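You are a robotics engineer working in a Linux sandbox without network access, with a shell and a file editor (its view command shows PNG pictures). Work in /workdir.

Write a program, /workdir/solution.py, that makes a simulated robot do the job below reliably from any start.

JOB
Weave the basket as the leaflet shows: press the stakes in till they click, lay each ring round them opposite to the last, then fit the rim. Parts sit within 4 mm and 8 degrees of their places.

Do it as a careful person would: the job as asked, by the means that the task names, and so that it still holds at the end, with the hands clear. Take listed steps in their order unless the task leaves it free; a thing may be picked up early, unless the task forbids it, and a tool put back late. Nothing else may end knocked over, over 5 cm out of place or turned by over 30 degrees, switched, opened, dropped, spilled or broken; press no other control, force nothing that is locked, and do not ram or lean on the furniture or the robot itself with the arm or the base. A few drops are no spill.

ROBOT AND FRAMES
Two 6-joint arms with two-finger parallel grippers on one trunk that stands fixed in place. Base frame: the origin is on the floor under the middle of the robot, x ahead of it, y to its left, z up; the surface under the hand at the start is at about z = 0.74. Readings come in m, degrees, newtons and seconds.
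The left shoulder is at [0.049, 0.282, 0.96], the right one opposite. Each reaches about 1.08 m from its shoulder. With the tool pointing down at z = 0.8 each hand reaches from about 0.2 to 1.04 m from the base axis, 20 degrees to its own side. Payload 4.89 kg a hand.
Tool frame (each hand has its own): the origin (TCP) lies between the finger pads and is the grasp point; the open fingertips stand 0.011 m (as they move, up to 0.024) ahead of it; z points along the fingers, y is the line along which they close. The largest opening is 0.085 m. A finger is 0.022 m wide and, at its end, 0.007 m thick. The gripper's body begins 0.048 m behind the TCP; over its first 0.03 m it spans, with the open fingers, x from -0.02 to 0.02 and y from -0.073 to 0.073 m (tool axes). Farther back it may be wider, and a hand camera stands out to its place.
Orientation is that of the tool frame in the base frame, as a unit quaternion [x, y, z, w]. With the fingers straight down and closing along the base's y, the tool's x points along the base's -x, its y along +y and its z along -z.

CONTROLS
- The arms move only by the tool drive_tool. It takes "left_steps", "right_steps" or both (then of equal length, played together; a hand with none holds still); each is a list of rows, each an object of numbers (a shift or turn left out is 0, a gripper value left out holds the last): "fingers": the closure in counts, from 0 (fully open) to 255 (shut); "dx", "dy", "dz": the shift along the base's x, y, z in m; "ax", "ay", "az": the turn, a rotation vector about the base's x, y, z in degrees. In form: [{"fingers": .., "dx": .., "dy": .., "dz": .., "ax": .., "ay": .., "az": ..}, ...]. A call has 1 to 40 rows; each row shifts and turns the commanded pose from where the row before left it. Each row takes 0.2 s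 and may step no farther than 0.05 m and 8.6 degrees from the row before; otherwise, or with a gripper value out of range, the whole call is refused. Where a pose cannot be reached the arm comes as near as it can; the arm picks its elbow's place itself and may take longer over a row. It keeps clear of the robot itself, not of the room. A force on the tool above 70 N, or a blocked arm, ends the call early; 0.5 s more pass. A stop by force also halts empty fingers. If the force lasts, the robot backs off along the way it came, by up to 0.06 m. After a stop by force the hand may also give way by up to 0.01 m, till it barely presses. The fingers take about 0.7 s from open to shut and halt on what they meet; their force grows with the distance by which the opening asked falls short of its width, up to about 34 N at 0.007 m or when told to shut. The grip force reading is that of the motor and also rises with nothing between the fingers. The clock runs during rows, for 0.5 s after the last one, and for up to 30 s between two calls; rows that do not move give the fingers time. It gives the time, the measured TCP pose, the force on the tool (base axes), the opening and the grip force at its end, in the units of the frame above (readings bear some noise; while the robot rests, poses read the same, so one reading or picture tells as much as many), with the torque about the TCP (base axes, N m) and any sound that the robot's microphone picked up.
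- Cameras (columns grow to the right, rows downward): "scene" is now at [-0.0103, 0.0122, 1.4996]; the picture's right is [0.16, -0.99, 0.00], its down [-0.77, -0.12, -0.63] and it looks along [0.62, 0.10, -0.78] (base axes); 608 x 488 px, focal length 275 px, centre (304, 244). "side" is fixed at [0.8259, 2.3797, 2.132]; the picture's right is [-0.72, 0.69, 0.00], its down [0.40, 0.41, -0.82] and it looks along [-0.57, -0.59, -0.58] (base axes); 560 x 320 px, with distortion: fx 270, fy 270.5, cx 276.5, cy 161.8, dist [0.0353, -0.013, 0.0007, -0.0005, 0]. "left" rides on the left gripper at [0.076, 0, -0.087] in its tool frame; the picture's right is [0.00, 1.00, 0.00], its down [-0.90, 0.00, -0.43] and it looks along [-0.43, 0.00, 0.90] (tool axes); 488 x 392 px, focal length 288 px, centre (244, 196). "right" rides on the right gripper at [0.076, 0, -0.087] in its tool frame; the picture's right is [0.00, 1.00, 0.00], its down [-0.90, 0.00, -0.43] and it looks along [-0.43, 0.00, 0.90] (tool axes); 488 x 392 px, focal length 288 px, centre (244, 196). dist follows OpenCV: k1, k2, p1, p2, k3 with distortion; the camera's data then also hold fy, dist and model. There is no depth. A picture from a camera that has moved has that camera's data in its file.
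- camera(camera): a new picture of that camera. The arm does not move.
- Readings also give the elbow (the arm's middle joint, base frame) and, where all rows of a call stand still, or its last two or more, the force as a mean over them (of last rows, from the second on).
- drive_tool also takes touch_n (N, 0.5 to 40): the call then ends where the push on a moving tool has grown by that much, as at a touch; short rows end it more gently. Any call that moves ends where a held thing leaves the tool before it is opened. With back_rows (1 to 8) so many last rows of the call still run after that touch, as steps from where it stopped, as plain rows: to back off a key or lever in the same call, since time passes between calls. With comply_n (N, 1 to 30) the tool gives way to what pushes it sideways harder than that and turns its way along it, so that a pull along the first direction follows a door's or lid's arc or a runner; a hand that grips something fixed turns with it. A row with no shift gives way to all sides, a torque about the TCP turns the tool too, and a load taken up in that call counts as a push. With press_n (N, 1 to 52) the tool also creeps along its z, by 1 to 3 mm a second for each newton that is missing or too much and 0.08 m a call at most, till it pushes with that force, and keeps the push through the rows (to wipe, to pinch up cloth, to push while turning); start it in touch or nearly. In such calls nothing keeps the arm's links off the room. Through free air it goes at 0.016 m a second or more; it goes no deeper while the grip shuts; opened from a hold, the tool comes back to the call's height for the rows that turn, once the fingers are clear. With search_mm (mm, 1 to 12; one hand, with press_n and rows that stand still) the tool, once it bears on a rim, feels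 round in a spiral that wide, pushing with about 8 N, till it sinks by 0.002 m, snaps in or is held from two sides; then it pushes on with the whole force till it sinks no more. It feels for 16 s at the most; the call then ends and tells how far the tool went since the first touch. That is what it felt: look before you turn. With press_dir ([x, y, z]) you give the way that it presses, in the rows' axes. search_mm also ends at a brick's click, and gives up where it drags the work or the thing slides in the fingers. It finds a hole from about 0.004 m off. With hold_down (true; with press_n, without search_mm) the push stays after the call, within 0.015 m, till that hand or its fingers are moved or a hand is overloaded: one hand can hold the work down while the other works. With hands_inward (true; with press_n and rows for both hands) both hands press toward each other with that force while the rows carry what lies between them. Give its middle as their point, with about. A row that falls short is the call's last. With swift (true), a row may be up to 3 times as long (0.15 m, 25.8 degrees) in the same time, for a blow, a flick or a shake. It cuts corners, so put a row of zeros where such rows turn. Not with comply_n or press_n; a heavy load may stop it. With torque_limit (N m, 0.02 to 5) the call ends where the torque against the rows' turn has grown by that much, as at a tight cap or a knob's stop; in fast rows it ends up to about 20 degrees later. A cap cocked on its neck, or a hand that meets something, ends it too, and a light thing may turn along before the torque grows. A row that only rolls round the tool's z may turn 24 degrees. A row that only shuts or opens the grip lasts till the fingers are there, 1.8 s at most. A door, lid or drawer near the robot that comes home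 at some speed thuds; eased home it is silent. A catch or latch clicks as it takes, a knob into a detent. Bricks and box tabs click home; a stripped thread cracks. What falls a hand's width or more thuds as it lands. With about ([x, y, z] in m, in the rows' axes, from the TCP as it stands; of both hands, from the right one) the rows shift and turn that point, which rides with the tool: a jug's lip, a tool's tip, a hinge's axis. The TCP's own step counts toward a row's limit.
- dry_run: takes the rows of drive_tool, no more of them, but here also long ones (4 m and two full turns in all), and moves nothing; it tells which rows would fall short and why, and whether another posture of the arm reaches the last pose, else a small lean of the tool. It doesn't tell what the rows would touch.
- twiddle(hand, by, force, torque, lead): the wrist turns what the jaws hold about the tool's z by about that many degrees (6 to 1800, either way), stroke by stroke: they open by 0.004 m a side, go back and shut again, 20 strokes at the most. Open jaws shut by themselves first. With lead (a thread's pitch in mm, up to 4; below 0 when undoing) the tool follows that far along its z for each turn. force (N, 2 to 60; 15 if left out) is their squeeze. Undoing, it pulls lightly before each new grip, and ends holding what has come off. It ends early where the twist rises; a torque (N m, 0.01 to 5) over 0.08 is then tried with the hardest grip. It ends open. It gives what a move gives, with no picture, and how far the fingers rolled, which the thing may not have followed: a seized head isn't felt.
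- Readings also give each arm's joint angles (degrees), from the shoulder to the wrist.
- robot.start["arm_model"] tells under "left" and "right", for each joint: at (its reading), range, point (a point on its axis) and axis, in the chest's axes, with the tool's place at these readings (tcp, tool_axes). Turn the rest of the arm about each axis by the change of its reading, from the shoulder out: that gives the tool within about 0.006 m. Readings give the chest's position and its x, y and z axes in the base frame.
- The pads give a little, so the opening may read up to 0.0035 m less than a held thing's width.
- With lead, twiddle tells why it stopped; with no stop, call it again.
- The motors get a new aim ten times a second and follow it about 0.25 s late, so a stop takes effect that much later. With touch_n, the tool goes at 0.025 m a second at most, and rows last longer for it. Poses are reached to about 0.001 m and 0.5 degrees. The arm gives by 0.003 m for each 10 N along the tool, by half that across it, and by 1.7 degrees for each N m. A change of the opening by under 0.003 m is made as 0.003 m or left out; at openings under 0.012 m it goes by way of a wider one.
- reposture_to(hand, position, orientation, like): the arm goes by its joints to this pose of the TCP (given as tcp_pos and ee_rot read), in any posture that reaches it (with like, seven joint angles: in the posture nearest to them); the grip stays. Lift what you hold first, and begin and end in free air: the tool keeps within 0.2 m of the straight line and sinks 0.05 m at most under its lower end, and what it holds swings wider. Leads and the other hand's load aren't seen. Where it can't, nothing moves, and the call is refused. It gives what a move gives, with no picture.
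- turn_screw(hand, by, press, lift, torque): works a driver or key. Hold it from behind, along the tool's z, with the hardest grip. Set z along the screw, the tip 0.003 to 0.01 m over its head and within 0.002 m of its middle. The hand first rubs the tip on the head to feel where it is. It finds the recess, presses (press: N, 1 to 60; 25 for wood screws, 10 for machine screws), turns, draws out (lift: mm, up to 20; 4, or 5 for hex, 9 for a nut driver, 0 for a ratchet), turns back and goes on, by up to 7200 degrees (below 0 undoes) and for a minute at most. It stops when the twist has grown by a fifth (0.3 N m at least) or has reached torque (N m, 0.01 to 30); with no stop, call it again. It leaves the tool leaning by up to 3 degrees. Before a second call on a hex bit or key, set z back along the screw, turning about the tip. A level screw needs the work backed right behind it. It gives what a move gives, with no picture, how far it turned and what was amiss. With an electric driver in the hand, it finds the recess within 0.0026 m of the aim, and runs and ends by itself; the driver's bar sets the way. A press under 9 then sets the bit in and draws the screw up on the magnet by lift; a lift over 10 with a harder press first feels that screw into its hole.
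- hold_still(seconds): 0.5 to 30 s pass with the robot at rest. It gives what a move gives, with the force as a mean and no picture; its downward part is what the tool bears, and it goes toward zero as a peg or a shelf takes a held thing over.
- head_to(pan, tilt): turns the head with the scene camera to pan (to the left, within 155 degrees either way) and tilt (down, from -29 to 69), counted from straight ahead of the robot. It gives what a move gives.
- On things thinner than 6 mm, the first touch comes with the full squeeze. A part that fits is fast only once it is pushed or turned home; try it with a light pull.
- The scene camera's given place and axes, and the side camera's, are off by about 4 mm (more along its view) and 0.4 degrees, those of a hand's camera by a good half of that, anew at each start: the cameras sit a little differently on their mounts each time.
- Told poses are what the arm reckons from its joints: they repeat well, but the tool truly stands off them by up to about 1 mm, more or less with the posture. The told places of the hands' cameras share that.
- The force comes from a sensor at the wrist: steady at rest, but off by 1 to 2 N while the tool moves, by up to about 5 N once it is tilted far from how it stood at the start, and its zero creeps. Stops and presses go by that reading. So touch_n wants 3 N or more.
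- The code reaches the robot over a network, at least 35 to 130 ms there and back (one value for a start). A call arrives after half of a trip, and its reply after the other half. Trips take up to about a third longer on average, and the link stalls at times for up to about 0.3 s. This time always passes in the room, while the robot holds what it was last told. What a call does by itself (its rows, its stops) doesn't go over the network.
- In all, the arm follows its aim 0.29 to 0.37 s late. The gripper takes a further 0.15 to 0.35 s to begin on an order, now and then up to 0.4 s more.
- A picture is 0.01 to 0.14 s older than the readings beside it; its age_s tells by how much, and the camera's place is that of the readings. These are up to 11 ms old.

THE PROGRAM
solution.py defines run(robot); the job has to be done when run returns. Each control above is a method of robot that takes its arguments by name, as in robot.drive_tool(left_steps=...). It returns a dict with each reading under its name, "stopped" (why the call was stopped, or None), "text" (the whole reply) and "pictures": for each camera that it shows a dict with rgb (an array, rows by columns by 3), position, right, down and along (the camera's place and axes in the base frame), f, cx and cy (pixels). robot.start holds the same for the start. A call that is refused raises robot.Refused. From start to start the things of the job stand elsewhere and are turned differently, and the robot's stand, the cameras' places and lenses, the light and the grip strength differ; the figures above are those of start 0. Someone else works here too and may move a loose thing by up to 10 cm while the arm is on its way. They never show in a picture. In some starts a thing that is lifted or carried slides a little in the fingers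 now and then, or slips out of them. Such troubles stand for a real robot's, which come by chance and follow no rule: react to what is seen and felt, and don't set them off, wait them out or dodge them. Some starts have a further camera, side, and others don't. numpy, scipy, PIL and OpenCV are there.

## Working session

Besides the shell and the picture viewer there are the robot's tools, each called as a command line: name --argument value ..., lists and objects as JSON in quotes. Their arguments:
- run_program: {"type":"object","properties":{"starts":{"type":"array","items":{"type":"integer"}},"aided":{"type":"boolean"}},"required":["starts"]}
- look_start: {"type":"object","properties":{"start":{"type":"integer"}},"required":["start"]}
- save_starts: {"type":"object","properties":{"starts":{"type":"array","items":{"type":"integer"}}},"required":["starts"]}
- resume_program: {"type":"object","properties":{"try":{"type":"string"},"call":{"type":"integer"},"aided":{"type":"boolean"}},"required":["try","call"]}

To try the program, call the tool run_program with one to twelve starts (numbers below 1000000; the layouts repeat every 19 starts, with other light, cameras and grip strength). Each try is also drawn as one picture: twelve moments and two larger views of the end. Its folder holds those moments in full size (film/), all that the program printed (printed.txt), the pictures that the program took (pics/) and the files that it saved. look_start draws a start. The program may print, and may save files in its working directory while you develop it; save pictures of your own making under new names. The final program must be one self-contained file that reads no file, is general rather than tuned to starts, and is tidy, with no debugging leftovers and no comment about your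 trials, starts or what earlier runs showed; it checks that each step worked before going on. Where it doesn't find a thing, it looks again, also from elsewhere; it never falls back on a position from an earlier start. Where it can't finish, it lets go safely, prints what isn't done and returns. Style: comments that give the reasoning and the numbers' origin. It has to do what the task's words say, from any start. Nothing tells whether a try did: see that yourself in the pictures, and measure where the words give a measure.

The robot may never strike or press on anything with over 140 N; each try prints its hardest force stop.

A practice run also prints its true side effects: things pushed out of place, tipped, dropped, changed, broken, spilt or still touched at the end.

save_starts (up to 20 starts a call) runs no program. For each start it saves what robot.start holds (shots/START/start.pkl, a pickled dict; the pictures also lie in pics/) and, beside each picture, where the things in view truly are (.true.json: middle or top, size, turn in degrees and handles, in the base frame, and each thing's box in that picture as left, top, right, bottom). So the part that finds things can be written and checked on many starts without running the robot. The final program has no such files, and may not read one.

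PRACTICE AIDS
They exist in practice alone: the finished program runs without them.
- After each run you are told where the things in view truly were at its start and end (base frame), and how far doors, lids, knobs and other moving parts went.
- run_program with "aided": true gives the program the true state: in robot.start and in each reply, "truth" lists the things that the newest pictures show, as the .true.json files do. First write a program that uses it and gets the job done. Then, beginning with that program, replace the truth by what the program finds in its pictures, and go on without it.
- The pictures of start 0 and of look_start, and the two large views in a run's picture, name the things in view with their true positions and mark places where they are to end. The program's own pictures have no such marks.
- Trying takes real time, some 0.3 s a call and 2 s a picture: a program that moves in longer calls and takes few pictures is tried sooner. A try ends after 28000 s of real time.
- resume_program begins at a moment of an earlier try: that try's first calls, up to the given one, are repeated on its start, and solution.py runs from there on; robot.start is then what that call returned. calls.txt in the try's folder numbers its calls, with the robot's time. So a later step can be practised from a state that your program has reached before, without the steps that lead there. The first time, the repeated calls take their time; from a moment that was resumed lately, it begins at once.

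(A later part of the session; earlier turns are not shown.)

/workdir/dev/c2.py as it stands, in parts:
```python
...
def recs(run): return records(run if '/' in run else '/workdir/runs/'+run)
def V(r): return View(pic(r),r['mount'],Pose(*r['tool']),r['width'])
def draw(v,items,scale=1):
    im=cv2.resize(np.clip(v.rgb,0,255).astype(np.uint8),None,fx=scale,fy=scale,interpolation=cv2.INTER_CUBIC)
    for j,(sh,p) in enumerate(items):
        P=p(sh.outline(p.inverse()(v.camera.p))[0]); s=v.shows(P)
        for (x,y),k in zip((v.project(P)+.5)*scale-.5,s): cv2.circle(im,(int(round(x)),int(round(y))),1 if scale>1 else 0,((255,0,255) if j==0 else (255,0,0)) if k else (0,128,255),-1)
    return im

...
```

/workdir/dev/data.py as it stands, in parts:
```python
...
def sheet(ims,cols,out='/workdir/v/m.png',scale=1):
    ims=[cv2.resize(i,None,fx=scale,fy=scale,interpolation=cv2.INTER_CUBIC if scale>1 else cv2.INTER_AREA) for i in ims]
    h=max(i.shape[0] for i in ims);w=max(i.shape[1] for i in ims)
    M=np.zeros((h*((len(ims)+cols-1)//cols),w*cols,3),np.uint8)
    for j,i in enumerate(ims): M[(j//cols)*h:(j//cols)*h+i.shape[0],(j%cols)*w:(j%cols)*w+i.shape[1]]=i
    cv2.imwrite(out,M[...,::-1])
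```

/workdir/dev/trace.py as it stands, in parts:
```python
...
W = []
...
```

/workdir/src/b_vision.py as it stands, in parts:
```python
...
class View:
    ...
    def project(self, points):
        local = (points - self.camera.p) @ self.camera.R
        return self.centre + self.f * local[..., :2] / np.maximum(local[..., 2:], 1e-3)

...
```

```bash
cd /workdir && cat src/e_job.py
```

```text
# --------------------------------------------------------------------- job

# Views as (distance, yaw, lean): from near and far, from both sides and from straight above.
CALIBRATION_VIEWS = ((0.17, 80, -25), (0.16, 80, 0), (0.16, 0, 15), (0.16, -80, 0),
                     (0.23, -80, -25))
SEARCH_VIEWS = ((0.32, 0, 0), (0.33, 75, 10), (0.31, 0, -25), (0.33, -75, 10), (0.38, 0, 25))


class Weaver:
    """Does the job with one arm at a time, while the other waits."""

    def __init__(self, robot):
        self.robot = robot
        self.arms = [Arm(robot, "left"), Arm(robot, "right")]
        self.arm, self.other = self.arms
        self.bench = self.block = None
        self.to_do = ([STAKE] * len(HOLES) + [RINGS[colour] for colour in RING_ORDER] + [RIM])

    def use(self, arm):
        if arm is not self.arm:
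            self.arm.park()
            self.arm, self.other = arm, self.arm
        return arm

    # -- finding things

    def head_views(self):
        for aim in (None, (0, 50), (30, 45), (-30, 45)):
            if aim:
                self.robot.head_to(pan=aim[0], tilt=aim[1])
            yield View(self.robot.camera(camera="scene")["pictures"]["scene"])

    def calibrate_on(self, arm, guess):
        """Calibrate the arm's camera on the base; tell whether the base was there."""
        self.use(arm).travel(arm.viewpoint(guess.p, 0.28, 0), opening=MAX_OPEN)
        views = [arm.look()]
        base, quality = base_by_holes(views[0], guess)
        if quality < 0.4:
            return False
        for view in CALIBRATION_VIEWS:
            arm.travel(arm.viewpoint(base.p, *view), base.p[2] + 0.05)
            views.append(arm.look())
        for _ in range(2):
            arm.mount, base = calibrate(views, base)
        arm.base = base
        return agreement(BASE, base, views) > 0.45

    def find_base(self):
        """Calibrate both arms on the base, and give wide views of the table round it."""
        middle = np.array([0.6, 0.0, TABLE_Z + BASE_H])     # of the range that the hands reach
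        for scene in self.head_views():
            for guess, score in spot(BASE, scene, middle, 0.45, 5)[:2]:
                views = [scene]
                for arm in self.arms:
                    if score < 0.15 or not self.calibrate_on(arm, guess):
                        break
                    half = arm.base.p + [0.0, 0.17 * arm.outward, -BASE_H]
                    arm.travel(arm.viewpoint(half, 0.42, -arm.facing(half), -10))
                    views.append(arm.look())
                else:
                    scene.camera = scene.camera.shifted(self.arm.base.p - guess.p)
                    return views
        raise Trouble("the base is not to be seen")

    def peer(self, target, distance, yaw, lean):
        """A picture from that viewpoint, or None where the hand has no room there."""
        pose = self.arm.viewpoint(target, distance, yaw, lean)
        tall = self.bench.clutter[self.bench.clutter[:, 2] > CLEAR_Z]
        if gaps(pose, hand_boxes(0.0, MAX_OPEN), tall).min(initial=1.0) < 0.005:
            return None
        self.arm.travel(pose, opening=MAX_OPEN)
        return self.arm.look()

    def sweep(self, first):
        """Table points to search about, from first outward, each with the nearer arm in use."""
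        grid = [self.bench.on_table(self.bench.base.p) + [x, y, 0.0]
                for x in (-0.17, 0.08) for y in (-0.4, -0.2, 0.0, 0.2, 0.4)]
        for middle in [self.bench.on_table(first)] + sorted(
                grid, key=lambda point: level_distance(point, first)):
            self.use(min(self.arms, key=lambda arm: level_distance(arm.pivot, middle)
                         - 0.1 * (arm is self.arm)))
            yield middle

    def find_block(self, views):
        """Find the stakes' block in the views or in new ones, and measure it from close by."""
        top = self.bench.on_table(self.bench.base.p) + BLOCK_H * UP
        more = (self.peer(middle, 0.36, 0, 0) for middle in self.sweep(top))
        for view in itertools.chain(views, filter(None, more)):
            for guess, score in spot(BLOCK, view, top, 0.45, 8, 0.004)[:1]:
                if score > 0.4 and level_distance(guess.p, top) > STAND_R:
                    arm = self.use(min(self.arms, key=lambda a: level_distance(a.pivot, guess.p)))
                    arm.travel(arm.viewpoint(guess.p, 0.28, 0))
                    near = arm.look()
                    self.block, quality = fit(BLOCK, [near], guess, LYING)
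                    if quality > 0.5:
                        return near
        raise Trouble("the block with the stakes is not to be seen")

    def survey(self):
        """Find the base, the stakes, the rings and the rim, and map what else stands near."""
        for arm in self.arms:
            arm.park()
        views = self.find_base()
        left, right = (arm.base for arm in self.arms)
        bench = self.bench = Bench(Pose((left.p + right.p) / 2, right.R))
        # The stakes stand on the base's right more often than not: that view comes first.
        views.append(self.find_block(views[:0:-1]))
        bench.add_fixed(self.block, rectangle(*BLOCK_HALF), BLOCK_H)
        bench.parts = [Part(STAKE, pose) for pose in stakes_in(self.block)]
        middle, missing = bench.on_table(bench.base.p), self.to_do[len(HOLES):]
        matches = [(score, shape, pose) for shape in dict.fromkeys(missing) for view in views[:3]
                   for pose, score in spot(shape, view, middle + shape.height * UP, 0.45, 6)]
        for score, shape, pose in sorted(matches, key=lambda match: -match[0]):
            if (score > 0.3 and shape in missing and not bench.is_known(shape, pose)
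                    and level_distance(pose.p, middle) > STAND_R):
                bench.parts.append(Part(shape, pose))
                missing.remove(shape)
        bench.parts += [Part(shape, Pose(middle), astray=True) for shape in missing]
        bench.clutter = clutter_in(views, middle)
        bench.sift_clutter()

    def note_pose(self, part, pose, views):
        """Keep a measured pose; a part that seems to lie on the table is taken to do so."""
        shape = part.shape
        part.pose, part.astray = shape.righted(pose), False
        flat = shape.lying(self.bench.on_table(part.middle), part.pose.yaw)
        if np.abs(flat(shape.face) - part.pose(shape.face))[:, 2].max() < 0.004:
            part.pose = fit(shape, views, flat, LYING, 0.002, Pose(part.middle))[0]

    def upright(self, part, views, middle):
        """Fits of a stake standing near middle: in a slot, in a hole, or where it was let go."""
        bench, free = self.bench, Pose(self.bench.on_table(part.pose.p))
        # One that has not clicked stands 1.5 mm high in its hole.
        holes = [bench.base * Pose(hole - (HOLE_DEPTH - 0.0015) * UP) for hole in HOLES]
        for guess in stakes_in(self.block) + holes + [free]:
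            if level_distance(guess.p, middle) < 0.13:
                pose, quality = fit(STAKE, views, guess, (0.001, 0.001, 0.0001, 1, 1, 1), 0.002)
                # In light from above, about a quarter of its edges are too faint to show.
                yield pose, quality + (0.12 if guess is free else 0.24)

    def sightings(self, part, views, middle):
        """The poses in which the views may show the part, the likeliest first."""
        bench, shape, margins = self.bench, part.shape, []
        finds = hunt(shape, views, middle, bench)
        if shape is STAKE:
            finds += self.upright(part, views, middle)
        for pose, quality in finds:
            # Chance edges make up to 0.7 of an outline.  Next to base and block less must do,
            # as stakes hide some of it there; and there a vain grasp harms nothing.
            at = Part(shape, pose).middle
            near = min(level_distance(at, thing.p) for thing in (bench.base, self.block)) < 0.1
            missed = sum(np.linalg.norm(at - miss) < 0.02 for miss in part.missed)
            margins.append((pose, quality - (0.58 if near else 0.75) - 0.06 * missed))
        return [pose for pose, margin in sorted(margins, key=BY_QUALITY, reverse=True)
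                if margin > 0 and not bench.is_known(shape, pose)]

    def seek(self, part, place):
        """Find a part that fell or was moved: near its last place first, then all round.

        Tells whether it turns out to lie in its place on the base."""
        shape, bench = part.shape, self.bench
        for middle in self.sweep(part.middle):
            views, found = [], []
            for view in filter(None, (self.peer(middle, *view) for view in SEARCH_VIEWS)):
                views.append(view)
                if shape is not STAKE:      # one picture is enough for what lies flat
                    found = [pose for pose, score in
                             spot(shape, view, middle + shape.height * UP, 0.25, 5)
                             if score > 0.55 and not bench.is_known(shape, pose)]
                if found and not part.missed:
                    break
            else:
                if level_distance(middle, bench.base.p) < 0.13:
                    self.follow_base(views)
                    if shape is not STAKE and lies_at(shape, views, self.arm.base * place):
                        return True
                found = self.sightings(part, views, middle) + found
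            if found:
                self.note_pose(part, found[0], views)
                part.views = views
                bench.sift_clutter()
                return False
        raise Trouble(f"the {shape.name} is not to be found")

    def follow_base(self, views):
        """Measure how far the base has turned on its stand; give its pose as the views show it."""
        shape = BASE if STAKE in self.to_do else Fence
        guesses = [self.arm.base.spun(yaw) for yaw in range(-21, 22, 3)]
        pose, quality = best_fit(shape, views, guesses, (7e-4, 7e-4, 1e-5, 0.01, 0.01, 3.0), 0.002)
        # Half way between two holes only the base's round edge and chance edges would agree.
        if quality < 0.2 + agreement(shape, pose.spun(22.5), views):
            return self.arm.base
        turned = pose.yaw - self.arm.base.yaw
        for owner in self.arms + [self.bench]:
            owner.base = owner.base.spun(turned)
        for part in self.bench.parts:
            part.pose = self.bench.base * part.place if part.place else part.pose
        return pose

    # -- handling things

    def confirm(self, part):
        """Measure the part from just above it; tell whether it is still there."""
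        shape, view = part.shape, self.arm.look()
        pose, _ = refine(shape, [view] + part.views, part.pose)
        # The arm errs by up to 1 mm between postures; only this last one counts for the grasp.
        pose, quality = fit(shape, [view], pose, (5e-4, 5e-4, 1e-4, 0.01, 0.01, 1.0), 0.003,
                            Pose(Part(shape, pose).middle))
        if quality < (0.35 if part.views else 0.55) or not has_its_colour(shape, pose, [view]):
            return False
        self.note_pose(part, pose, [view])
        return True

    def shove(self, part, place):
        """Push a stake that is hemmed in on its sides along its length, out into the open."""
        plan = part.shape is STAKE and self.bench.plan([self.arm, self.other], part, place, SHOVES)
        if not plan:
            raise Trouble(f"no hand can get at the {part.shape.name}")
        arm = self.use(plan.arm)
        arm.travel(plan.tool.shifted(0.04 * UP), opening=0.0)
        if arm.move(plan.tool, step=0.004, touch_n=4):
            onward = heading(bearing(part.middle - plan.tool(plan.grip.pinch.p)))
            arm.move(plan.tool.shifted(0.05 * onward), step=0.004, touch_n=4)
        part.failed.append(plan.tool)

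    def pick(self, part, place):
        """Try to grasp the part.  Gives its seat if it is held in a grip that leads there."""
        measured = part.standing        # a stake's slot tells its place well enough
        while True:
            plan = self.bench.plan([self.arm, self.other], part, place,
                                   TOP_GRIPS if part.standing else GRIPS[part.shape])
            if plan is None:
                return self.shove(part, place)
            arm, grip, tool, seat = plan
            above = tool.shifted(-0.04 * way_in(tool))
            if level_distance(arm.pose.p, above.p) < 0.015 and arm.pose.angle_to(above) < 15:
                arm.move(above, opening=grip.opening)
            else:
                self.use(arm).travel(above, opening=grip.opening)
            if measured:
                break
            measured = self.confirm(part)
            if not measured:
                part.missed += [part.middle] if part.views else []
                return None
        # To get round a lying stake the fingertips feel for what it lies on.
        feel = 0.002 if part.shape is STAKE and not part.standing else 0.0
        lowest = tool.shifted(feel * way_in(tool))
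        if arm.move(lowest, step=0.003 if feel else 0.005, touch_n=4):
            arm.settle(lowest)
        else:
            arm.move(arm.pose.shifted(0.0006 * UP))
        if np.linalg.norm(arm.pose.p - tool.p) < 0.004:
            arm.fingers(grip.width - 0.006 if grip.width > 0.03 else 0.0)
            # A band that is pinched askew may twist till it lies flat between the pads.
            if (grip.width - 0.0035 if grip.ready else 0.0015) < arm.width < grip.width + 0.004:
                arm.holding = arm.width
                part.grip, part.views, part.missed, part.failed = grip, [], [], []
                part.held = arm.pose.inverse() * tool * grip.held
                part.held.p[1] = grip.held.p[1]     # the fingers have centred it
                return seat
            part.missed += [part.middle] if arm.width < 0.0015 else []
            arm.fingers(grip.opening)
        arm.move(above, step=0.015)
        part.failed.append(tool)
        return None

    def carry(self, part, pose):
        """Lift the held part and take it to that pose."""
        goal = pose * part.held.inverse()
        start, end = self.bench.lowest_way(self.arm, part, goal)
        self.arm.move(start, step=0.012)
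        return self.arm.move(end, goal, step=0.025)

    def let_go(self, part):
        arm = self.arm
        part.pose, arm.holding = part.shape.righted(arm.pose * part.held), 0.0
        arm.fingers(part.grip.opening)
        arm.move(arm.pose.at_height(max(CLEAR_Z, arm.pose.p[2] + 0.03)), step=0.02)

    def set_aside(self, part, place):
        """Lay the held part down on a free piece of the table."""
        arm, part.astray = self.arm, True
        self.carry(part, self.bench.resting_pose([arm, self.other], part, place))
        arm.move(arm.pose.shifted(-0.03 * UP), step=0.003, touch_n=4)
        self.let_go(part)

    # -- the job's steps

    def raise_foot(self, part, height):
        """Move straight up or down till the held stake's foot is that high above the base."""
        arm = self.arm
        rise = arm.base.p[2] + height - arm.pose(part.held.p)[2]
        if rise > 0.001:
            arm.move(arm.pose.shifted(rise * UP), step=0.006)
        elif rise < -0.001:
            arm.move(arm.pose.shifted(rise * UP), step=0.006, touch_n=5)

    def poke(self, part, seat):
        """Lower the held stake toward seat till it touches; give how deep its foot went."""
        arm = self.arm
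        over = seat.shifted((HOLE_DEPTH + 0.006) * UP)
        arm.move(over * part.held.inverse(), step=0.004, touch_n=5)
        # The wrist stops up to 0.5 degrees short, nearly 1 mm at the foot: make that up.
        for _ in range(3):
            off = (seat.p - arm.pose(part.held.p)) * [1, 1, 0]
            if np.linalg.norm(off) < 0.0004 or arm.stopped:
                break
            arm.move(arm.pose.shifted(off - 0.001 * UP))
        if not arm.stopped:
            arm.move(arm.pose.shifted(-0.022 * UP), step=0.002, touch_n=5)
        return arm.base.p[2] - arm.pose(part.held.p)[2]

    def gauge(self, part, seat):
        """Measure the held stake thoroughly; tell whether its foot was seen."""
        arm = self.arm
        # Standing it on the bare base tells how far out it is held, which no picture does.
        self.raise_foot(part, 0.007)
        depth = self.poke(part, seat.shifted(0.008 * heading(bearing(seat.p - arm.base.p))))
        part.held = arm.pose.inverse() * (arm.pose * part.held).shifted(depth * UP)
        views = []
        for height in (0.012, 0.03, 0.055):
            self.raise_foot(part, height)
            views.append(arm.look())
        held = held_stake(views, part.held, part.grip.pinch)
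        part.held = held or part.held
        return held is not None

    def press_in(self, part, seat):
        """Put the held stake in its hole; tell whether it clicked."""
        arm = self.arm
        if not self.carry(part, arm.base * seat.at_height(0.015)):
            return False
        # From 7 mm up the foot shows against the dark hole.  With the holes measured in the
        # same picture, the arm's own error drops out.
        self.raise_foot(part, 0.007)
        view = arm.look()
        hole = self.follow_base([view]) * seat
        if part.standing:
            part.held = arm.pose.inverse() * fit(
                STAKE_OVER_HOLE, [view], arm.pose * part.held,
                (0.001, 1e-4, 1e-4, 0.03, 2.0, 0.01), 0.003, arm.pose * part.grip.pinch)[0]
            if self.press(part, hole):
                return True
        if not self.gauge(part, hole):
            return False
        # A hole catches the foot from about 1 mm off.  The doubt lies mostly along the pads.
        steps = 0.0012 * heading(arm.pose.yaw + np.array([0.0, 90.0]))
        for off in sorted(itertools.product(range(-3, 4), (-1, 0, 1)), key=np.linalg.norm)[:17]:
            self.raise_foot(part, 0.007)
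            hole = self.follow_base([arm.look()]) * seat
            if self.press(part, hole.shifted(off @ steps)):
                return True
        return False

    def press(self, part, seat):
        """One try at the hole; tell whether the stake clicked in and was let go."""
        arm = self.arm
        if self.poke(part, seat) > HOLE_DEPTH / 2 or arm.clicked:
            for force in (10, 20, 30):      # the stake slides in the fingers at about 23 N
                clicked = arm.clicked
                arm.move(arm.pose.shifted(-0.012 * UP), step=0.002, touch_n=force)
                if clicked or arm.clicked:
                    self.let_go(part)
                    return True
        return False

    def is_laid(self, part, place):
        """Look, from a second side if need be, whether the ring or rim sits in its place."""
        arm, views = self.arm, []
        place, target = arm.base * place, arm.base.p + 0.05 * UP
        yaw = np.clip(wrap(arm.pose.yaw - arm.facing(target)), -90, 90)
        for yaw in (yaw, yaw - np.copysign(60.0, yaw)):
            arm.travel(arm.viewpoint(target, 0.21, yaw), opening=MAX_OPEN)
            views.append(arm.look())
            if lies_at(part.shape, views, place):
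                return True
        return False

    def thread_on(self, part, seat):
        """Lower the held ring or rim over the stakes; tell whether it went down."""
        arm = self.arm
        hover = seat.at_height(STAKE_L - HOLE_DEPTH + part.shape.height + 0.018)
        if not self.carry(part, arm.base * hover):
            return False
        for _ in range(3):
            view = arm.look()
            pose = held_flat(part.shape, view, arm.pose * part.held, arm.pose * part.grip.pinch)
            if pose is None:
                return False
            part.held = arm.pose.inverse() * pose
            self.follow_base([view])
            arm.settle(arm.base * hover.shifted(-0.012 * UP) * part.held.inverse())
            goal = arm.base * seat.shifted(-0.002 * UP) * part.held.inverse()
            arm.move(goal, step=0.004, touch_n=5)
            if arm.pose.p[2] < goal.p[2] + 0.005:
                self.let_go(part)
                return True
            arm.move(arm.base * hover * part.held.inverse(), step=0.008)
        return False

    def install(self, part, place):
        """Bring the part to its place on the base, starting afresh after any mishap."""
        put = self.press_in if part.shape is STAKE else self.thread_on
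        for _ in range(10):
            try:
                done = part.astray and self.seek(part, place)
                if not done:
                    seat = self.pick(part, place)
                    done = (seat is not None and put(part, seat)
                            and (part.shape is STAKE or self.is_laid(part, place)))
                if self.arm.holding:
                    self.set_aside(part, place)
            except Slipped:
                self.let_go(part)
                done = False
            part.astray = not done
            if done:
                part.place, part.pose = place, self.bench.base * place
                self.to_do.remove(part.shape)
                return
        raise Trouble(f"the {part.shape.name} would not go in its place")

    def set_stakes(self):
        # The nearest stake goes in the farthest hole, so that none is in the way of the next.
        base = self.bench.base
        stakes = sorted((part for part in self.bench.parts if part.shape is STAKE),
                        key=lambda part: level_distance(part.middle, base.p))
        holes = sorted(HOLES, key=lambda hole: -level_distance(base(hole), self.block.p))
        for count, part in enumerate(stakes):
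            try:
                self.install(part, Pose(holes[0] - HOLE_DEPTH * UP))
                holes.pop(0)
            except Trouble:
                # One that fell among the others may be got at once they are gone.
                if count >= len(HOLES):
                    raise
                part.astray = True
                stakes.append(part)

    def weave(self):
        """Lay the rings, each turned by one stake from the last, and then the rim."""
        waiting = [part for part in self.bench.parts if part.shape is not STAKE]
        height = 0.0
        for count, shape in enumerate(list(self.to_do)):
            part = min((part for part in waiting if part.shape is shape),
                       key=lambda part: part.astray)
            height += shape.height
            self.install(part, Pose(height * UP).spun(45.0 * count))
            waiting.remove(part)

    def withdraw(self):
        """Put down what is still held, and take both hands clear."""
        for arm in (self.arm, self.other):
            if arm.holding:
                arm.holding = 0.0
                arm.move(arm.pose.at_height(TABLE_Z), step=0.005, touch_n=4)
                arm.fingers(arm.width + 0.012)
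            arm.park()


def run(robot):
    weaver = Weaver(robot)
    try:
        weaver.survey()
        weaver.set_stakes()
        weaver.weave()
        print("Done: eight stakes clicked in; eight rings and the rim seen in their places.")
    except (Trouble, robot.Refused) as trouble:
        print(f"Stopped: {trouble}.  Not fitted:", ", ".join(s.name for s in weaver.to_do))
    weaver.withdraw()
```

```bash
cd /workdir && cat dev/trace.py dev/build.sh dev/odd.sh dev/brief.sh dev/c2.py dev/t_hunt.py dev/t_last.py
```

```text
# ===== DEV ONLY =====
import pickle, time, traceback
np.set_printoptions(precision=4, suppress=True, linewidth=200)
LOG, TXT, DEPTH = [], [], [0]
def say(*a): TXT.append('  ' * DEPTH[0] + ' '.join(str(x) for x in a))
def brief(x):
    if isinstance(x, Pose): return f'P{x.p} y{x.yaw:.0f} t{x.tilt:.0f}'
    if isinstance(x, Part): return f'<{x.shape.name} {x.middle} t{x.pose.tilt:.0f} y{x.pose.yaw:.0f}{" astray" * x.astray}>'
    if isinstance(x, Grip): return f'G(pinch{x.pinch.p} w{x.width} c{x.cost:.1f} a{180 - x.held.tilt:.0f} h{x.held.inverse()(x.pinch.p)[2]:.3f} {x.ready})'
    if isinstance(x, Arm): return x.side
    if isinstance(x, View): return f'V{getattr(x, "n", "")}'
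    if isinstance(x, (Flat, Rod)): return x.name
    if isinstance(x, np.ndarray) and x.size > 6: return f'[{len(x)}]'
    if isinstance(x, (list, tuple)): return '(' + ', '.join(brief(y) for y in x[:6]) + ')'
    if isinstance(x, (float, np.floating)): return f'{x:.3f}'
    return str(x)
COUNT = {}
def traced(owner, name, skip=1):
    get = owner.get if isinstance(owner, dict) else lambda n: getattr(owner, n)
    f = get(name)
    def g(*a, **k):
        COUNT[name] = COUNT.get(name, 0) + 1
        say('>' + name, *[brief(x) for x in a[skip:]]); n = len(TXT); DEPTH[0] += 1; t = time.process_time()
        if name == 'hunt': LOG.append(dict(tag='hunt', shape=a[0].name, views=[v.n for v in a[1]], middle=a[2], rest=(a[3].bodies(), np.float32(a[3].clutter))))
        try: r = f(*a, **k)
        except Exception as e:
            DEPTH[0] -= 1; say('!' + name, repr(e)); raise
        DEPTH[0] -= 1; t = time.process_time() - t
        out = f' = {brief(r)}' + (f' [{t:.0f}s]' if t > 2 else '')
        if len(TXT) == n: TXT[-1] += out
        else: say('<' + name + out)
        return r
    owner.__setitem__(name, g) if isinstance(owner, dict) else setattr(owner, name, g)
for n in 'shove follow_base sightings calibrate_on find_block seek confirm pick poke gauge set_aside press_in is_laid thread_on install'.split(): traced(Weaver, n)
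for n in 'plan lowest_way'.split(): traced(Bench, n, 9)
_hunt = hunt
def hunt(shape, views, middle, *rest):
    F = _hunt(shape, views, middle, *rest)
    if not INJECT.get('oracle'): return F
    nm = {'stake': 'stake', 'rim': 'rim'}.get(shape.name, shape.name.split()[0] + ' wavy')
    known = [p.middle for p in W[0].bench.parts if not p.astray and p.shape is shape]
    T = [t for v in views for t in LOG[v.n]['truth'] if nm in t['name'] and np.abs(t['centre'] - middle)[:2].max() < .19
         and all(np.linalg.norm(t['centre'] - q) > .012 for q in known)]
    if not T: return F
    t = min(T[::-1], key=lambda t: round(float(level_distance(t['centre'], middle)), 2)); say('ORACLE', t)
    c = [0, 0, STAKE_L / 2 if shape is STAKE else -shape.height / 2]; tilt = t.get('tilt', 0)
    G = [f for f in F if f[1] > (.72 if shape is STAKE else .55) and not W[0].bench.is_known(shape, f[0])]
    if (np.linalg.norm(G[0][0](c) - t['centre']) < .004 if G else tilt < 3 and t['centre'][2] > .765): return F
    say('HUNTMISS', brief(G)); print('HUNTMISS', len(LOG) - 1, t['centre'], tilt)
    Rs = [turn('z', a) @ turn('y', tilt) @ turn('z', b) for a in range(0, 360, 2 if shape is STAKE else 15 if 2 < tilt < 178 else 360)
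          for b in ([0] if shape is STAKE else np.arange(0, shape.period, 7.5))]
    best = max((Pose(t['centre'] - R @ c, R) for R in Rs), key=lambda p: agreement(shape, p, views[:3]))
    p, q = fit(shape, views, best, ANYHOW); return [(p, q + (tilt > 3 or shape is not STAKE))]
for n in 'held_stake held_flat hunt lies_at'.split(): traced(globals(), n, 9)
def _look(self):
    rep = self.robot.camera(camera=self.side); pic = dict(rep['pictures'][self.side])
    v = View(pic, self.mount, self.pose, self.width); v.n = len(LOG)
    pic['rgb'] = cv2.imencode('.png', pic['rgb'])[1].tobytes()
    LOG.append(dict(tag='look', cam=self.side, pic=pic, truth=rep.get('truth'), mount=self.mount, tool=(self.pose.p, self.pose.R), width=self.width,
                    parts=[(p.shape.name, p.pose.p, p.pose.R, p.astray) for p in W[0].bench.parts] if W[0].bench else []))
    say('look', v.n); return v
Arm.look = _look
_note = Arm.note
def note(self, reply):
    _note(self, reply); self.reply = reply
Arm.note = note
_drive = Arm.drive
RNG = np.random.default_rng()
DROP = []
def drive(self, rows, **o):
    COUNT['drive'] = COUNT.get('drive', 0) + 1
    if COUNT['drive'] > INJECT.get('budget', 700): raise RuntimeError('budget')
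    if DROP and self.holding and not o and 'fingers' not in rows[0]:
        DROP[0] -= len(rows)
        if DROP[0] < 0:
            rows = rows[:DROP.pop()] + [{}]; rows[max(0, len(rows) - 4)]['fingers'] = self.counts(self.width + 0.008); self.holding = 0.0
            _drive(self, rows); say('INJECTED DROP', self.pose.p); COUNT['injected'] = COUNT.get('injected', 0) + 1
            raise Slipped
    try: _drive(self, rows, **o)
    except Slipped:
        say('SLIPPED', self.pose.p); print('SLIPPED', self.pose.p, self.width); raise
    finally:
        r = self.reply
        if o or self.stopped or r.get('heard') or (len(rows) == 2 and 'fingers' in rows[0]):
            say(f'drive t{r["t"]:.0f}', self.side, o, self.pose.p, 'w', self.width, r[self.side + '_ft_force'], self.stopped[:40], r.get('heard', ''))
Arm.drive = drive
_carry = Weaver.carry
def carry(self, part, pose):
    if not hasattr(part, 'once') and RNG.random() < INJECT.get(part.shape.name.split()[-1], 0):
        goal = pose * part.held.inverse(); a, b = self.bench.lowest_way(self.arm, part, goal)
        n1, n2 = len(self.arm.path(self.arm.pose, a, .012)) + 2, len(self.arm.path(a, b, .025))
        DROP[:] = [n1 + int(RNG.integers(n2 // 3 if part.shape is STAKE else max(1, n2 - 3), n2 + 2))]
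    part.once = True
    try: return _carry(self, part, pose)
    finally: DROP.clear()
Weaver.carry = carry
W = []
_init = Weaver.__init__
def init(self, robot): W.append(self); _init(self, robot)
Weaver.__init__ = init
_survey = Weaver.survey
def survey(self):
    _survey(self); say('base', brief(self.bench.base), 'block', brief(self.block), [brief(a.base) for a in self.arms])
    for p in self.bench.parts[8:]: say(brief(p))
    LOG.append(dict(tag='bench', base=(self.bench.base.p, self.bench.base.R), block=(self.block.p, self.block.R), clutter=np.float32(self.bench.clutter)))
Weaver.survey = survey
_run = run
def run(robot):
    try: _run(robot)
    except Exception: print(traceback.format_exc()[-900:])
    finally:
        print({k: v for k, v in COUNT.items() if k in 'drive seek hunt pick poke gauge set_aside injected'.split()}, f'cpu {time.process_time():.0f}')
        pickle.dump(LOG, open('data.pkl', 'wb')); open('log.txt', 'w').write('\n'.join(TXT) + '\n')
#!/bin/bash
cd /workdir; cat src/[a-e]_*.py > solution.py
if [ -n "$1" ]; then cat dev/trace.py >> solution.py; echo "INJECT = ${2:-dict()}" >> solution.py; fi
python -c "import time;t=time.time();exec(open('solution.py').read());print('ok',len(GRIPS[STAKE]),round(time.time()-t,1))"
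#!/bin/bash
cd /workdir; for r in runs/$1*; do echo "== $r"; dev/brief.sh $(basename $r) | sed 's/ b-\?[01]\b//g; s/(c1.5 a30 h.091 T)//' | grep -v "^stake: [lr] p1\?[0-9] presT$\|: [lr] threT is_lT$"; done; date
#!/bin/bash
# condensed log of a run
python - "$@" <<'P'
import sys,re
out=[];cur=''
for l in open(f'/workdir/runs/{sys.argv[1]}/log.txt'):
    s=re.sub(r' +',' ',l.strip()); s=re.sub(r'(\d\.\d\d\d)\d',r'\1',s).replace('0.','.').replace('[ ','[').replace(' ]',']')
    if s.startswith('>install'): out.append(cur); cur=s[9:].split('[')[0].strip('< ')+':'
    elif s.startswith('>plan') and '=' in s and not cur.endswith('aside'):
        m=re.search(r'\((\w)\w+, G\(pinch\[(\S+).* (c\S+ a\S+ h\S+) (\w)',s); t=f' {m[1]}({m[3]} {m[4]})'.replace('(c.0 a15 h.091 T)','').replace('(c.0 a0 h-.003 T)','') if m else ' noplan'
        if not cur.endswith(t): cur+=t
    elif s.startswith('INJECTED'): cur+=' DROP'
    elif s.startswith('SLIPPED'): cur+=' SLIP'+s[8:]
    elif s.startswith('ORACLE'): pass
    elif s.startswith('>pick') and ('DROP' in cur or 'SLIP' in cur or 'aside' in cur or 'gone' in cur): cur+=' @'+s[s.index('['):s.index('>',2)]
    elif 'hunt =' in s:
        m=re.search(r't(\d+), (\d?\.\d\d)',s); cur+=f' H{m[2]}t{m[1]}' if m else ' H-'
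    elif s.startswith('>follow_base'):
        t=' '+re.search(r'y-?\d+',s.split('=')[-1])[0].replace('y-0','y0').replace('y','b')
        if t!=globals().get('last'): cur+=t
        last=t
    elif s.startswith('>shove'): cur+=' SHOVE'
    elif s.startswith('<poke'): cur+=' p%d'%round(1000*float(s.split()[2]))
    elif s.startswith('<gauge'): cur+=' G'+s.split()[2][0]
    elif s.startswith('<confirm = False'): cur+=' gone'
    elif s.startswith('<pick = None'): cur+=' nopick'
    elif s.startswith('>set_aside'): cur+=' aside'
    elif s.startswith(('<press_in','<thread_on','<is_laid')): cur+=' '+s[1:5]+s.split()[2][0]
    elif s.startswith('!install'): cur+=' '+s[9:]
    elif s.startswith('drive') and '{}' in s and 'stopped' in s: cur+=' FORCE!'
print('\n'.join(x[:700] for x in out[1:]+[cur]))
P
from data import *
import sys,time
exec(''.join(open(f'/workdir/src/{n}.py').read() for n in 'a_head b_vision c_arm d_plan e_job'.split()))
np.set_printoptions(precision=3,suppress=True,linewidth=200)
SH={s.name:s for s in [STAKE,RIM,*RINGS.values()]}
def recs(run): return records(run if '/' in run else '/workdir/runs/'+run)
def V(r): return View(pic(r),r['mount'],Pose(*r['tool']),r['width'])
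def draw(v,items,scale=1):
    im=cv2.resize(np.clip(v.rgb,0,255).astype(np.uint8),None,fx=scale,fy=scale,interpolation=cv2.INTER_CUBIC)
    for j,(sh,p) in enumerate(items):
        P=p(sh.outline(p.inverse()(v.camera.p))[0]); s=v.shows(P)
        for (x,y),k in zip((v.project(P)+.5)*scale-.5,s): cv2.circle(im,(int(round(x)),int(round(y))),1 if scale>1 else 0,((255,0,255) if j==0 else (255,0,0)) if k else (0,128,255),-1)
    return im

def bench_at(L,n):
    b=[x for x in L if x['tag']=='bench'][0]; B=Bench(Pose(*b['base'])); B.add_fixed(Pose(*b['block']),rectangle(*BLOCK_HALF),BLOCK_H); B.clutter=b['clutter']
    B.parts=[Part(SH[s],Pose(p,R),a) for s,p,R,a in L[n]['parts']]; return B
from c2 import *
from multiprocessing import Pool
def cases(run):
    L=recs(run); out=[]; seen=set()
    for n,r in enumerate(L):
        if r['tag']!='hunt': continue
        nm={'stake':'stake','rim':'rim'}.get(r['shape'],r['shape'].split()[0]+' wavy'); sh=SH[r['shape']]
        known=[Pose(p,R)(SH[s].face.mean(0)) for s,p,R,a in L[r['views'][0]]['parts'] if not a and s==r['shape']]
        T=[]
        for k in r['views']:
            for t in L[k]['truth'] or []:
                c=np.array(t['centre'])
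                if nm in t['name'] and all(np.linalg.norm(c-q)>.012 for q in known+[u['centre'] for u in T]) and np.abs(c-r['middle'])[:2].max()<.17: T.append(t)
        key=(tuple(np.round(r['middle']/(.1 if not T else 1))),str(sorted(tuple(np.round(np.array(t['centre'])/.03)) for t in T)))
        if key in seen: continue
        r['rest']=[[x for x in L if x['tag']=='bench'][0],L[r['views'][0]]]
        seen.add(key); out.append((run,n,r,[L[k] for k in r['views']],T))
    return out
def one(c):
    run,n,r,R,T=c; sh=SH[r['shape']]; W=[V(x) for x in R]; t0=time.time()
    F=hunt(sh,W,r['middle'],bench_at(r['rest'],1))
    mid=lambda p:p([0,0,STAKE_L/2 if sh is STAKE else -sh.height/2])
    d=lambda p:min([int(1000*np.linalg.norm(mid(p)-t['centre'])) for t in T]+[999])
    return run[-11:],n,[(int(1000*level_distance(t['centre'],r['middle'])),t['tilt']) for t in T],[(d(p),int(100*q)) for p,q in F[:3]]
if __name__=='__main__':
    C=[c for a in sys.argv[1:] for run in sorted(glob.glob('../runs/'+a)) for c in cases(run)]
    neg=[]
    for run,n,T,F in Pool(2).map(one,C):
        if T: print(run,n,T,F)
        else: neg.append((F[0][1] if F else 0,run[-3:],n))
    print(len(neg),'negatives',sorted(neg)[::-1][:14])
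from c2 import *
ims=[]
for a in sys.argv[1:]:
    run,_,n=a.partition(':'); L=recs(run); r=L[int(n)] if n else [x for x in L if x['tag']=='hunt'][-1]; W=[V(L[k]) for k in r['views']]; sh=SH[r['shape']]
    F=hunt(sh,W,r['middle'],bench_at(L,r['views'][0])); print(run,[(p(sh.face.mean(0)),round(p.tilt),round(float(q),2)) for p,q in F[:3]])
    c=F[0][0](sh.face.mean(0)) if F and not n else r['middle']
    for v in W[:4]+[V([x for x in L if x['tag']=='look'][-1]) if not n else W[4]]:
        x,y=np.int32(np.clip(v.project(c),[90,90],[398,302]))*2
        ims.append(draw(v,[(sh,F[0][0])] if F and v is not W[0] else [],2)[y-180:y+180,x-180:x+180])
sheet(ims,5,scale=.9)
```

```bash
cd /workdir && ls runs | tail -8 && grep -n "ORACLE\|HUNTMISS\|sightings\|>seek\|<seek\|!seek\|confirm\|<pick\|>pick" runs/014_start2/log.txt | tail -30 | cut -c1-260
```

```text
013_start2
013_start3
013_start4
013_start6
014_start2
014_start3
014_start4
014_start6
440:  >seek <green ring [0.6048 0.1167 0.8956] t0 y-46 astray> P[0.   0.   0.04] y135 t0
448:    >sightings <green ring [0.6048 0.1167 0.8956] t0 y-46 astray> (V75, V76, V77, V78, V79) [0.6048 0.1167 0.7397]
450:        ORACLE {'name': 'green wavy ring', 'centre': [0.629, 0.091, 0.793], 'size': [0.095, 0.095, 0.01], 'yaw': -44.0, 'tilt': 44, 'foot_top_z': [0.756, 0.83]}
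451:        HUNTMISS ()
453:    <sightings = () [3s]
461:    >sightings <green ring [0.6048 0.1167 0.8956] t0 y-46 astray> (V81, V82, V83, V84, V85) [0.685  0.1172 0.7397]
463:        ORACLE {'name': 'green wavy ring', 'centre': [0.629, 0.091, 0.793], 'size': [0.095, 0.095, 0.01], 'yaw': -44.0, 'tilt': 44, 'foot_top_z': [0.756, 0.83]}
464:        HUNTMISS ()
466:    <sightings = () [3s]
472:    >sightings <green ring [0.6048 0.1167 0.8956] t0 y-46 astray> (V87, V88, V89, V90, V91) [0.435  0.1172 0.7397]
474:    <sightings = ()
480:    >sightings <green ring [0.6048 0.1167 0.8956] t0 y-46 astray> (V93, V94, V95, V96, V97) [ 0.685  -0.0828  0.7397]
482:        ORACLE {'name': 'green wavy ring', 'centre': [0.629, 0.091, 0.793], 'size': [0.095, 0.095, 0.01], 'yaw': -44.0, 'tilt': 44, 'foot_top_z': [0.756, 0.83]}
483:        HUNTMISS ()
485:    <sightings = () [2s]
491:    >sightings <green ring [0.6048 0.1167 0.8956] t0 y-46 astray> (V99, V100, V101, V102, V103) [0.685  0.3172 0.7397]
493:    <sightings = ()
499:    >sightings <green ring [0.6048 0.1167 0.8956] t0 y-46 astray> (V105, V106, V107, V108, V109) [ 0.435  -0.0828  0.7397]
501:    <sightings = ()
507:    >sightings <green ring [0.6048 0.1167 0.8956] t0 y-46 astray> (V111, V112, V113, V114, V115) [0.435  0.3172 0.7397]
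509:    <sightings = ()
513:    >sightings <green ring [0.6048 0.1167 0.8956] t0 y-46 astray> (V117, V118, V119) [ 0.685  -0.2828  0.7397]
515:    <sightings = ()
520:    >sightings <green ring [0.6048 0.1167 0.8956] t0 y-46 astray> (V121, V122, V123, V124) [0.685  0.5172 0.7397]
522:    <sightings = ()
528:    >sightings <green ring [0.6048 0.1167 0.8956] t0 y-46 astray> (V126, V127, V128, V129, V130) [ 0.435  -0.2828  0.7397]
530:    <sightings = ()
535:    >sightings <green ring [0.6048 0.1167 0.8956] t0 y-46 astray> (V132, V133, V134, V135) [0.435  0.5172 0.7397]
537:    <sightings = ()
538:  !seek Trouble('the green ring is not to be found')
```

```bash
cd /workdir && grep -n "ORACLE\|HUNTMISS\|<sightings\|>seek\|<seek\|!seek\|confirm\|<pick\|>pick" runs/014_start6/log.txt | tail -40 | cut -c1-260
```

```text
518:  >pick <orange ring [ 0.6535 -0.1697  0.7499] t0 y-40> P[0.   0.   0.07] y-90 t0
520:    >confirm <orange ring [ 0.6535 -0.1697  0.7499] t0 y-40>
522:    <confirm = True
526:  <pick = P[0.   0.   0.07] y-0 t0
541:  >pick <orange ring [0.8026 0.1559 0.7499] t0 y20> P[0.   0.   0.08] y-45 t0
543:    >confirm <orange ring [0.8026 0.1559 0.7499] t0 y20>
545:    <confirm = True
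549:  <pick = P[0.   0.   0.08] y-45 t0
556:  >seek <orange ring [0.7054 0.0181 0.895 ] t0 y-46 astray> P[0.   0.   0.08] y-45 t0
566:        ORACLE {'name': 'orange wavy ring', 'centre': [0.721, 0.053, 0.82], 'size': [0.095, 0.095, 0.01], 'yaw': -35.0, 'tilt': 73, 'foot_top_z': [0.763, 0.878]}
567:        HUNTMISS ()
569:    <sightings = (P[0.7237 0.0576 0.8211] y106 t73) [2s]
570:  <seek = False [5s]
571:  >pick <orange ring [0.7237 0.0576 0.8211] t73 y106> P[0.   0.   0.08] y-45 t0
573:    >confirm <orange ring [0.7237 0.0576 0.8211] t73 y106>
575:    <confirm = True
578:  <pick = None
579:  >seek <orange ring [0.7235 0.0578 0.8209] t73 y105 astray> P[0.   0.   0.08] y-45 t0
589:        ORACLE {'name': 'orange wavy ring', 'centre': [0.725, 0.051, 0.814], 'size': [0.095, 0.095, 0.01], 'yaw': -38.0, 'tilt': 73, 'foot_top_z': [0.749, 0.878]}
590:        HUNTMISS ()
592:    <sightings = () [3s]
602:        ORACLE {'name': 'orange wavy ring', 'centre': [0.725, 0.051, 0.814], 'size': [0.095, 0.095, 0.01], 'yaw': -38.0, 'tilt': 73, 'foot_top_z': [0.749, 0.878]}
603:        HUNTMISS ()
605:    <sightings = () [3s]
613:        ORACLE {'name': 'orange wavy ring', 'centre': [0.725, 0.051, 0.814], 'size': [0.095, 0.095, 0.01], 'yaw': -38.0, 'tilt': 73, 'foot_top_z': [0.749, 0.878]}
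614:        HUNTMISS ()
616:    <sightings = () [2s]
624:        ORACLE {'name': 'orange wavy ring', 'centre': [0.725, 0.051, 0.814], 'size': [0.095, 0.095, 0.01], 'yaw': -38.0, 'tilt': 73, 'foot_top_z': [0.749, 0.878]}
625:        HUNTMISS ()
627:    <sightings = () [2s]
635:        ORACLE {'name': 'orange wavy ring', 'centre': [0.725, 0.051, 0.814], 'size': [0.095, 0.095, 0.01], 'yaw': -38.0, 'tilt': 73, 'foot_top_z': [0.749, 0.878]}
636:        HUNTMISS ()
638:    <sightings = () [2s]
645:    <sightings = ()
653:    <sightings = () [2s]
660:    <sightings = ()
667:    <sightings = ()
673:    <sightings = ()
681:    <sightings = ()
682:  !seek Trouble('the orange ring is not to be found')
```

```bash
cd /workdir && sed -n 448,453p runs/014_start2/log.txt | cut -c1-250; sed -n 564,592p runs/014_start6/log.txt | cut -c1-300; cat dev/data.py dev/ed.py
```

```text
    >sightings <green ring [0.6048 0.1167 0.8956] t0 y-46 astray> (V75, V76, V77, V78, V79) [0.6048 0.1167 0.7397]
      >hunt
        ORACLE {'name': 'green wavy ring', 'centre': [0.629, 0.091, 0.793], 'size': [0.095, 0.095, 0.01], 'yaw': -44.0, 'tilt': 44, 'foot_top_z': [0.756, 0.83]}
        HUNTMISS ()
      <hunt = ((P[0.6311 0.0884 0.796 ] y-45 t43, 1.624)) [3s]
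    <sightings = () [3s]
    >sightings <orange ring [0.7054 0.0181 0.895 ] t0 y-46 astray> (V82, V83, V84, V85, V86) [0.7054 0.0181 0.7399]
      >hunt
        ORACLE {'name': 'orange wavy ring', 'centre': [0.721, 0.053, 0.82], 'size': [0.095, 0.095, 0.01], 'yaw': -35.0, 'tilt': 73, 'foot_top_z': [0.763, 0.878]}
        HUNTMISS ()
      <hunt = ((P[0.7237 0.0576 0.8211] y106 t73, 1.607)) [2s]
    <sightings = (P[0.7237 0.0576 0.8211] y106 t73) [2s]
  <seek = False [5s]
  >pick <orange ring [0.7237 0.0576 0.8211] t73 y106> P[0.   0.   0.08] y-45 t0
    >plan = (left, G(pinch[-0.007   0.      0.0205] w0.005 c0.5 a35 h-0.003 False), P[0.685  0.0892 0.8277] y55 t140, None)
    >confirm <orange ring [0.7237 0.0576 0.8211] t73 y106>
      look 88
    <confirm = True
    >plan = (left, G(pinch[-0.007   0.      0.0205] w0.005 c0.5 a35 h-0.003 False), P[0.6849 0.0896 0.8274] y55 t140, None)
    drive t927 left {'touch_n': 4} [0.6823 0.0914 0.835 ] w 0.0191 [-0.6, -0.5, 2.1] stopped in row 9 (left hand): the force  
  <pick = None
  >seek <orange ring [0.7235 0.0578 0.8209] t73 y105 astray> P[0.   0.   0.08] y-45 t0
    look 89
    look 90
    look 91
    look 92
    look 93
    >follow_base (V89, V90, V91, V92, V93) = P[0.7053 0.018  0.7679] y-1 t0
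    >lies_at = False
    >sightings <orange ring [0.7235 0.0578 0.8209] t73 y105 astray> (V89, V90, V91, V92, V93) [0.7235 0.0578 0.7399]
      >hunt
        ORACLE {'name': 'orange wavy ring', 'centre': [0.725, 0.051, 0.814], 'size': [0.095, 0.095, 0.01], 'yaw': -38.0, 'tilt': 73, 'foot_top_z': [0.749, 0.878]}
        HUNTMISS ()
      <hunt = ((P[0.7272 0.0558 0.8145] y88 t72, 1.678)) [3s]
    <sightings = () [3s]
import pickle,glob,cv2,numpy as np
def records(run):
    L=pickle.load(open(run+'/data.pkl','rb'))
    for r in L: r['run']=run.split('/')[-1]
    return L
def pic(r):
    p=dict(r['pic']); p['rgb']=cv2.imdecode(np.frombuffer(p['rgb'],np.uint8),1); return p
def sheet(ims,cols,out='/workdir/v/m.png',scale=1):
    ims=[cv2.resize(i,None,fx=scale,fy=scale,interpolation=cv2.INTER_CUBIC if scale>1 else cv2.INTER_AREA) for i in ims]
    h=max(i.shape[0] for i in ims);w=max(i.shape[1] for i in ims)
    M=np.zeros((h*((len(ims)+cols-1)//cols),w*cols,3),np.uint8)
    for j,i in enumerate(ims): M[(j//cols)*h:(j//cols)*h+i.shape[0],(j%cols)*w:(j%cols)*w+i.shape[1]]=i
    cv2.imwrite(out,M[...,::-1])
def sub(name,*pairs):
    p=f'/workdir/src/{name}.py' if '/' not in name else name; s=open(p).read()
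    for a,b in zip(pairs[::2],pairs[1::2]):
        assert s.count(a)==1,(s.count(a),a)
        s=s.replace(a,b)
    open(p,'w').write(s)
```

```bash
cd /workdir/dev && cat > t_show.py <<'E'
from c2 import *
ims=[]
for a in sys.argv[1:]:
    run,n,c=a.split(':'); L=recs(run); r=L[int(n)]; W=[V(L[k]) for k in r['views']]; c=np.array(eval(c))
    for v in W[:5]:
        x,y=np.int32(np.clip(v.project(c),[90,90],[398,302]))*2
        ims.append(draw(v,[],2)[y-180:y+180,x-180:x+180])
sheet(ims,5,scale=.9)
E
python t_show.py 014_start2:80:.629,.091,.793 014_start6:94:.725,.051,.814; grep -n ORACLE ../runs/014_start3/log.txt | cut -c1-200
```

```text
313:        ORACLE {'name': 'green wavy ring', 'centre': [0.708, 0.046, 0.774], 'size': [0.095, 0.095, 0.01], 'yaw': -7.0, 'tilt': 54, 'foot_top_z': [0.717, 0.831]}
388:        ORACLE {'name': 'white wavy ring', 'centre': [0.723, 0.162, 0.793], 'size': [0.095, 0.095, 0.01], 'yaw': -50.0, 'tilt': 58, 'foot_top_z': [0.734, 0.852]}
505:        ORACLE {'name': 'basket rim', 'centre': [0.748, 0.118, 0.837], 'size': [0.1, 0.1, 0.008], 'yaw': -42.0, 'tilt': 77, 'foot_top_z': [0.778, 0.896]}
```

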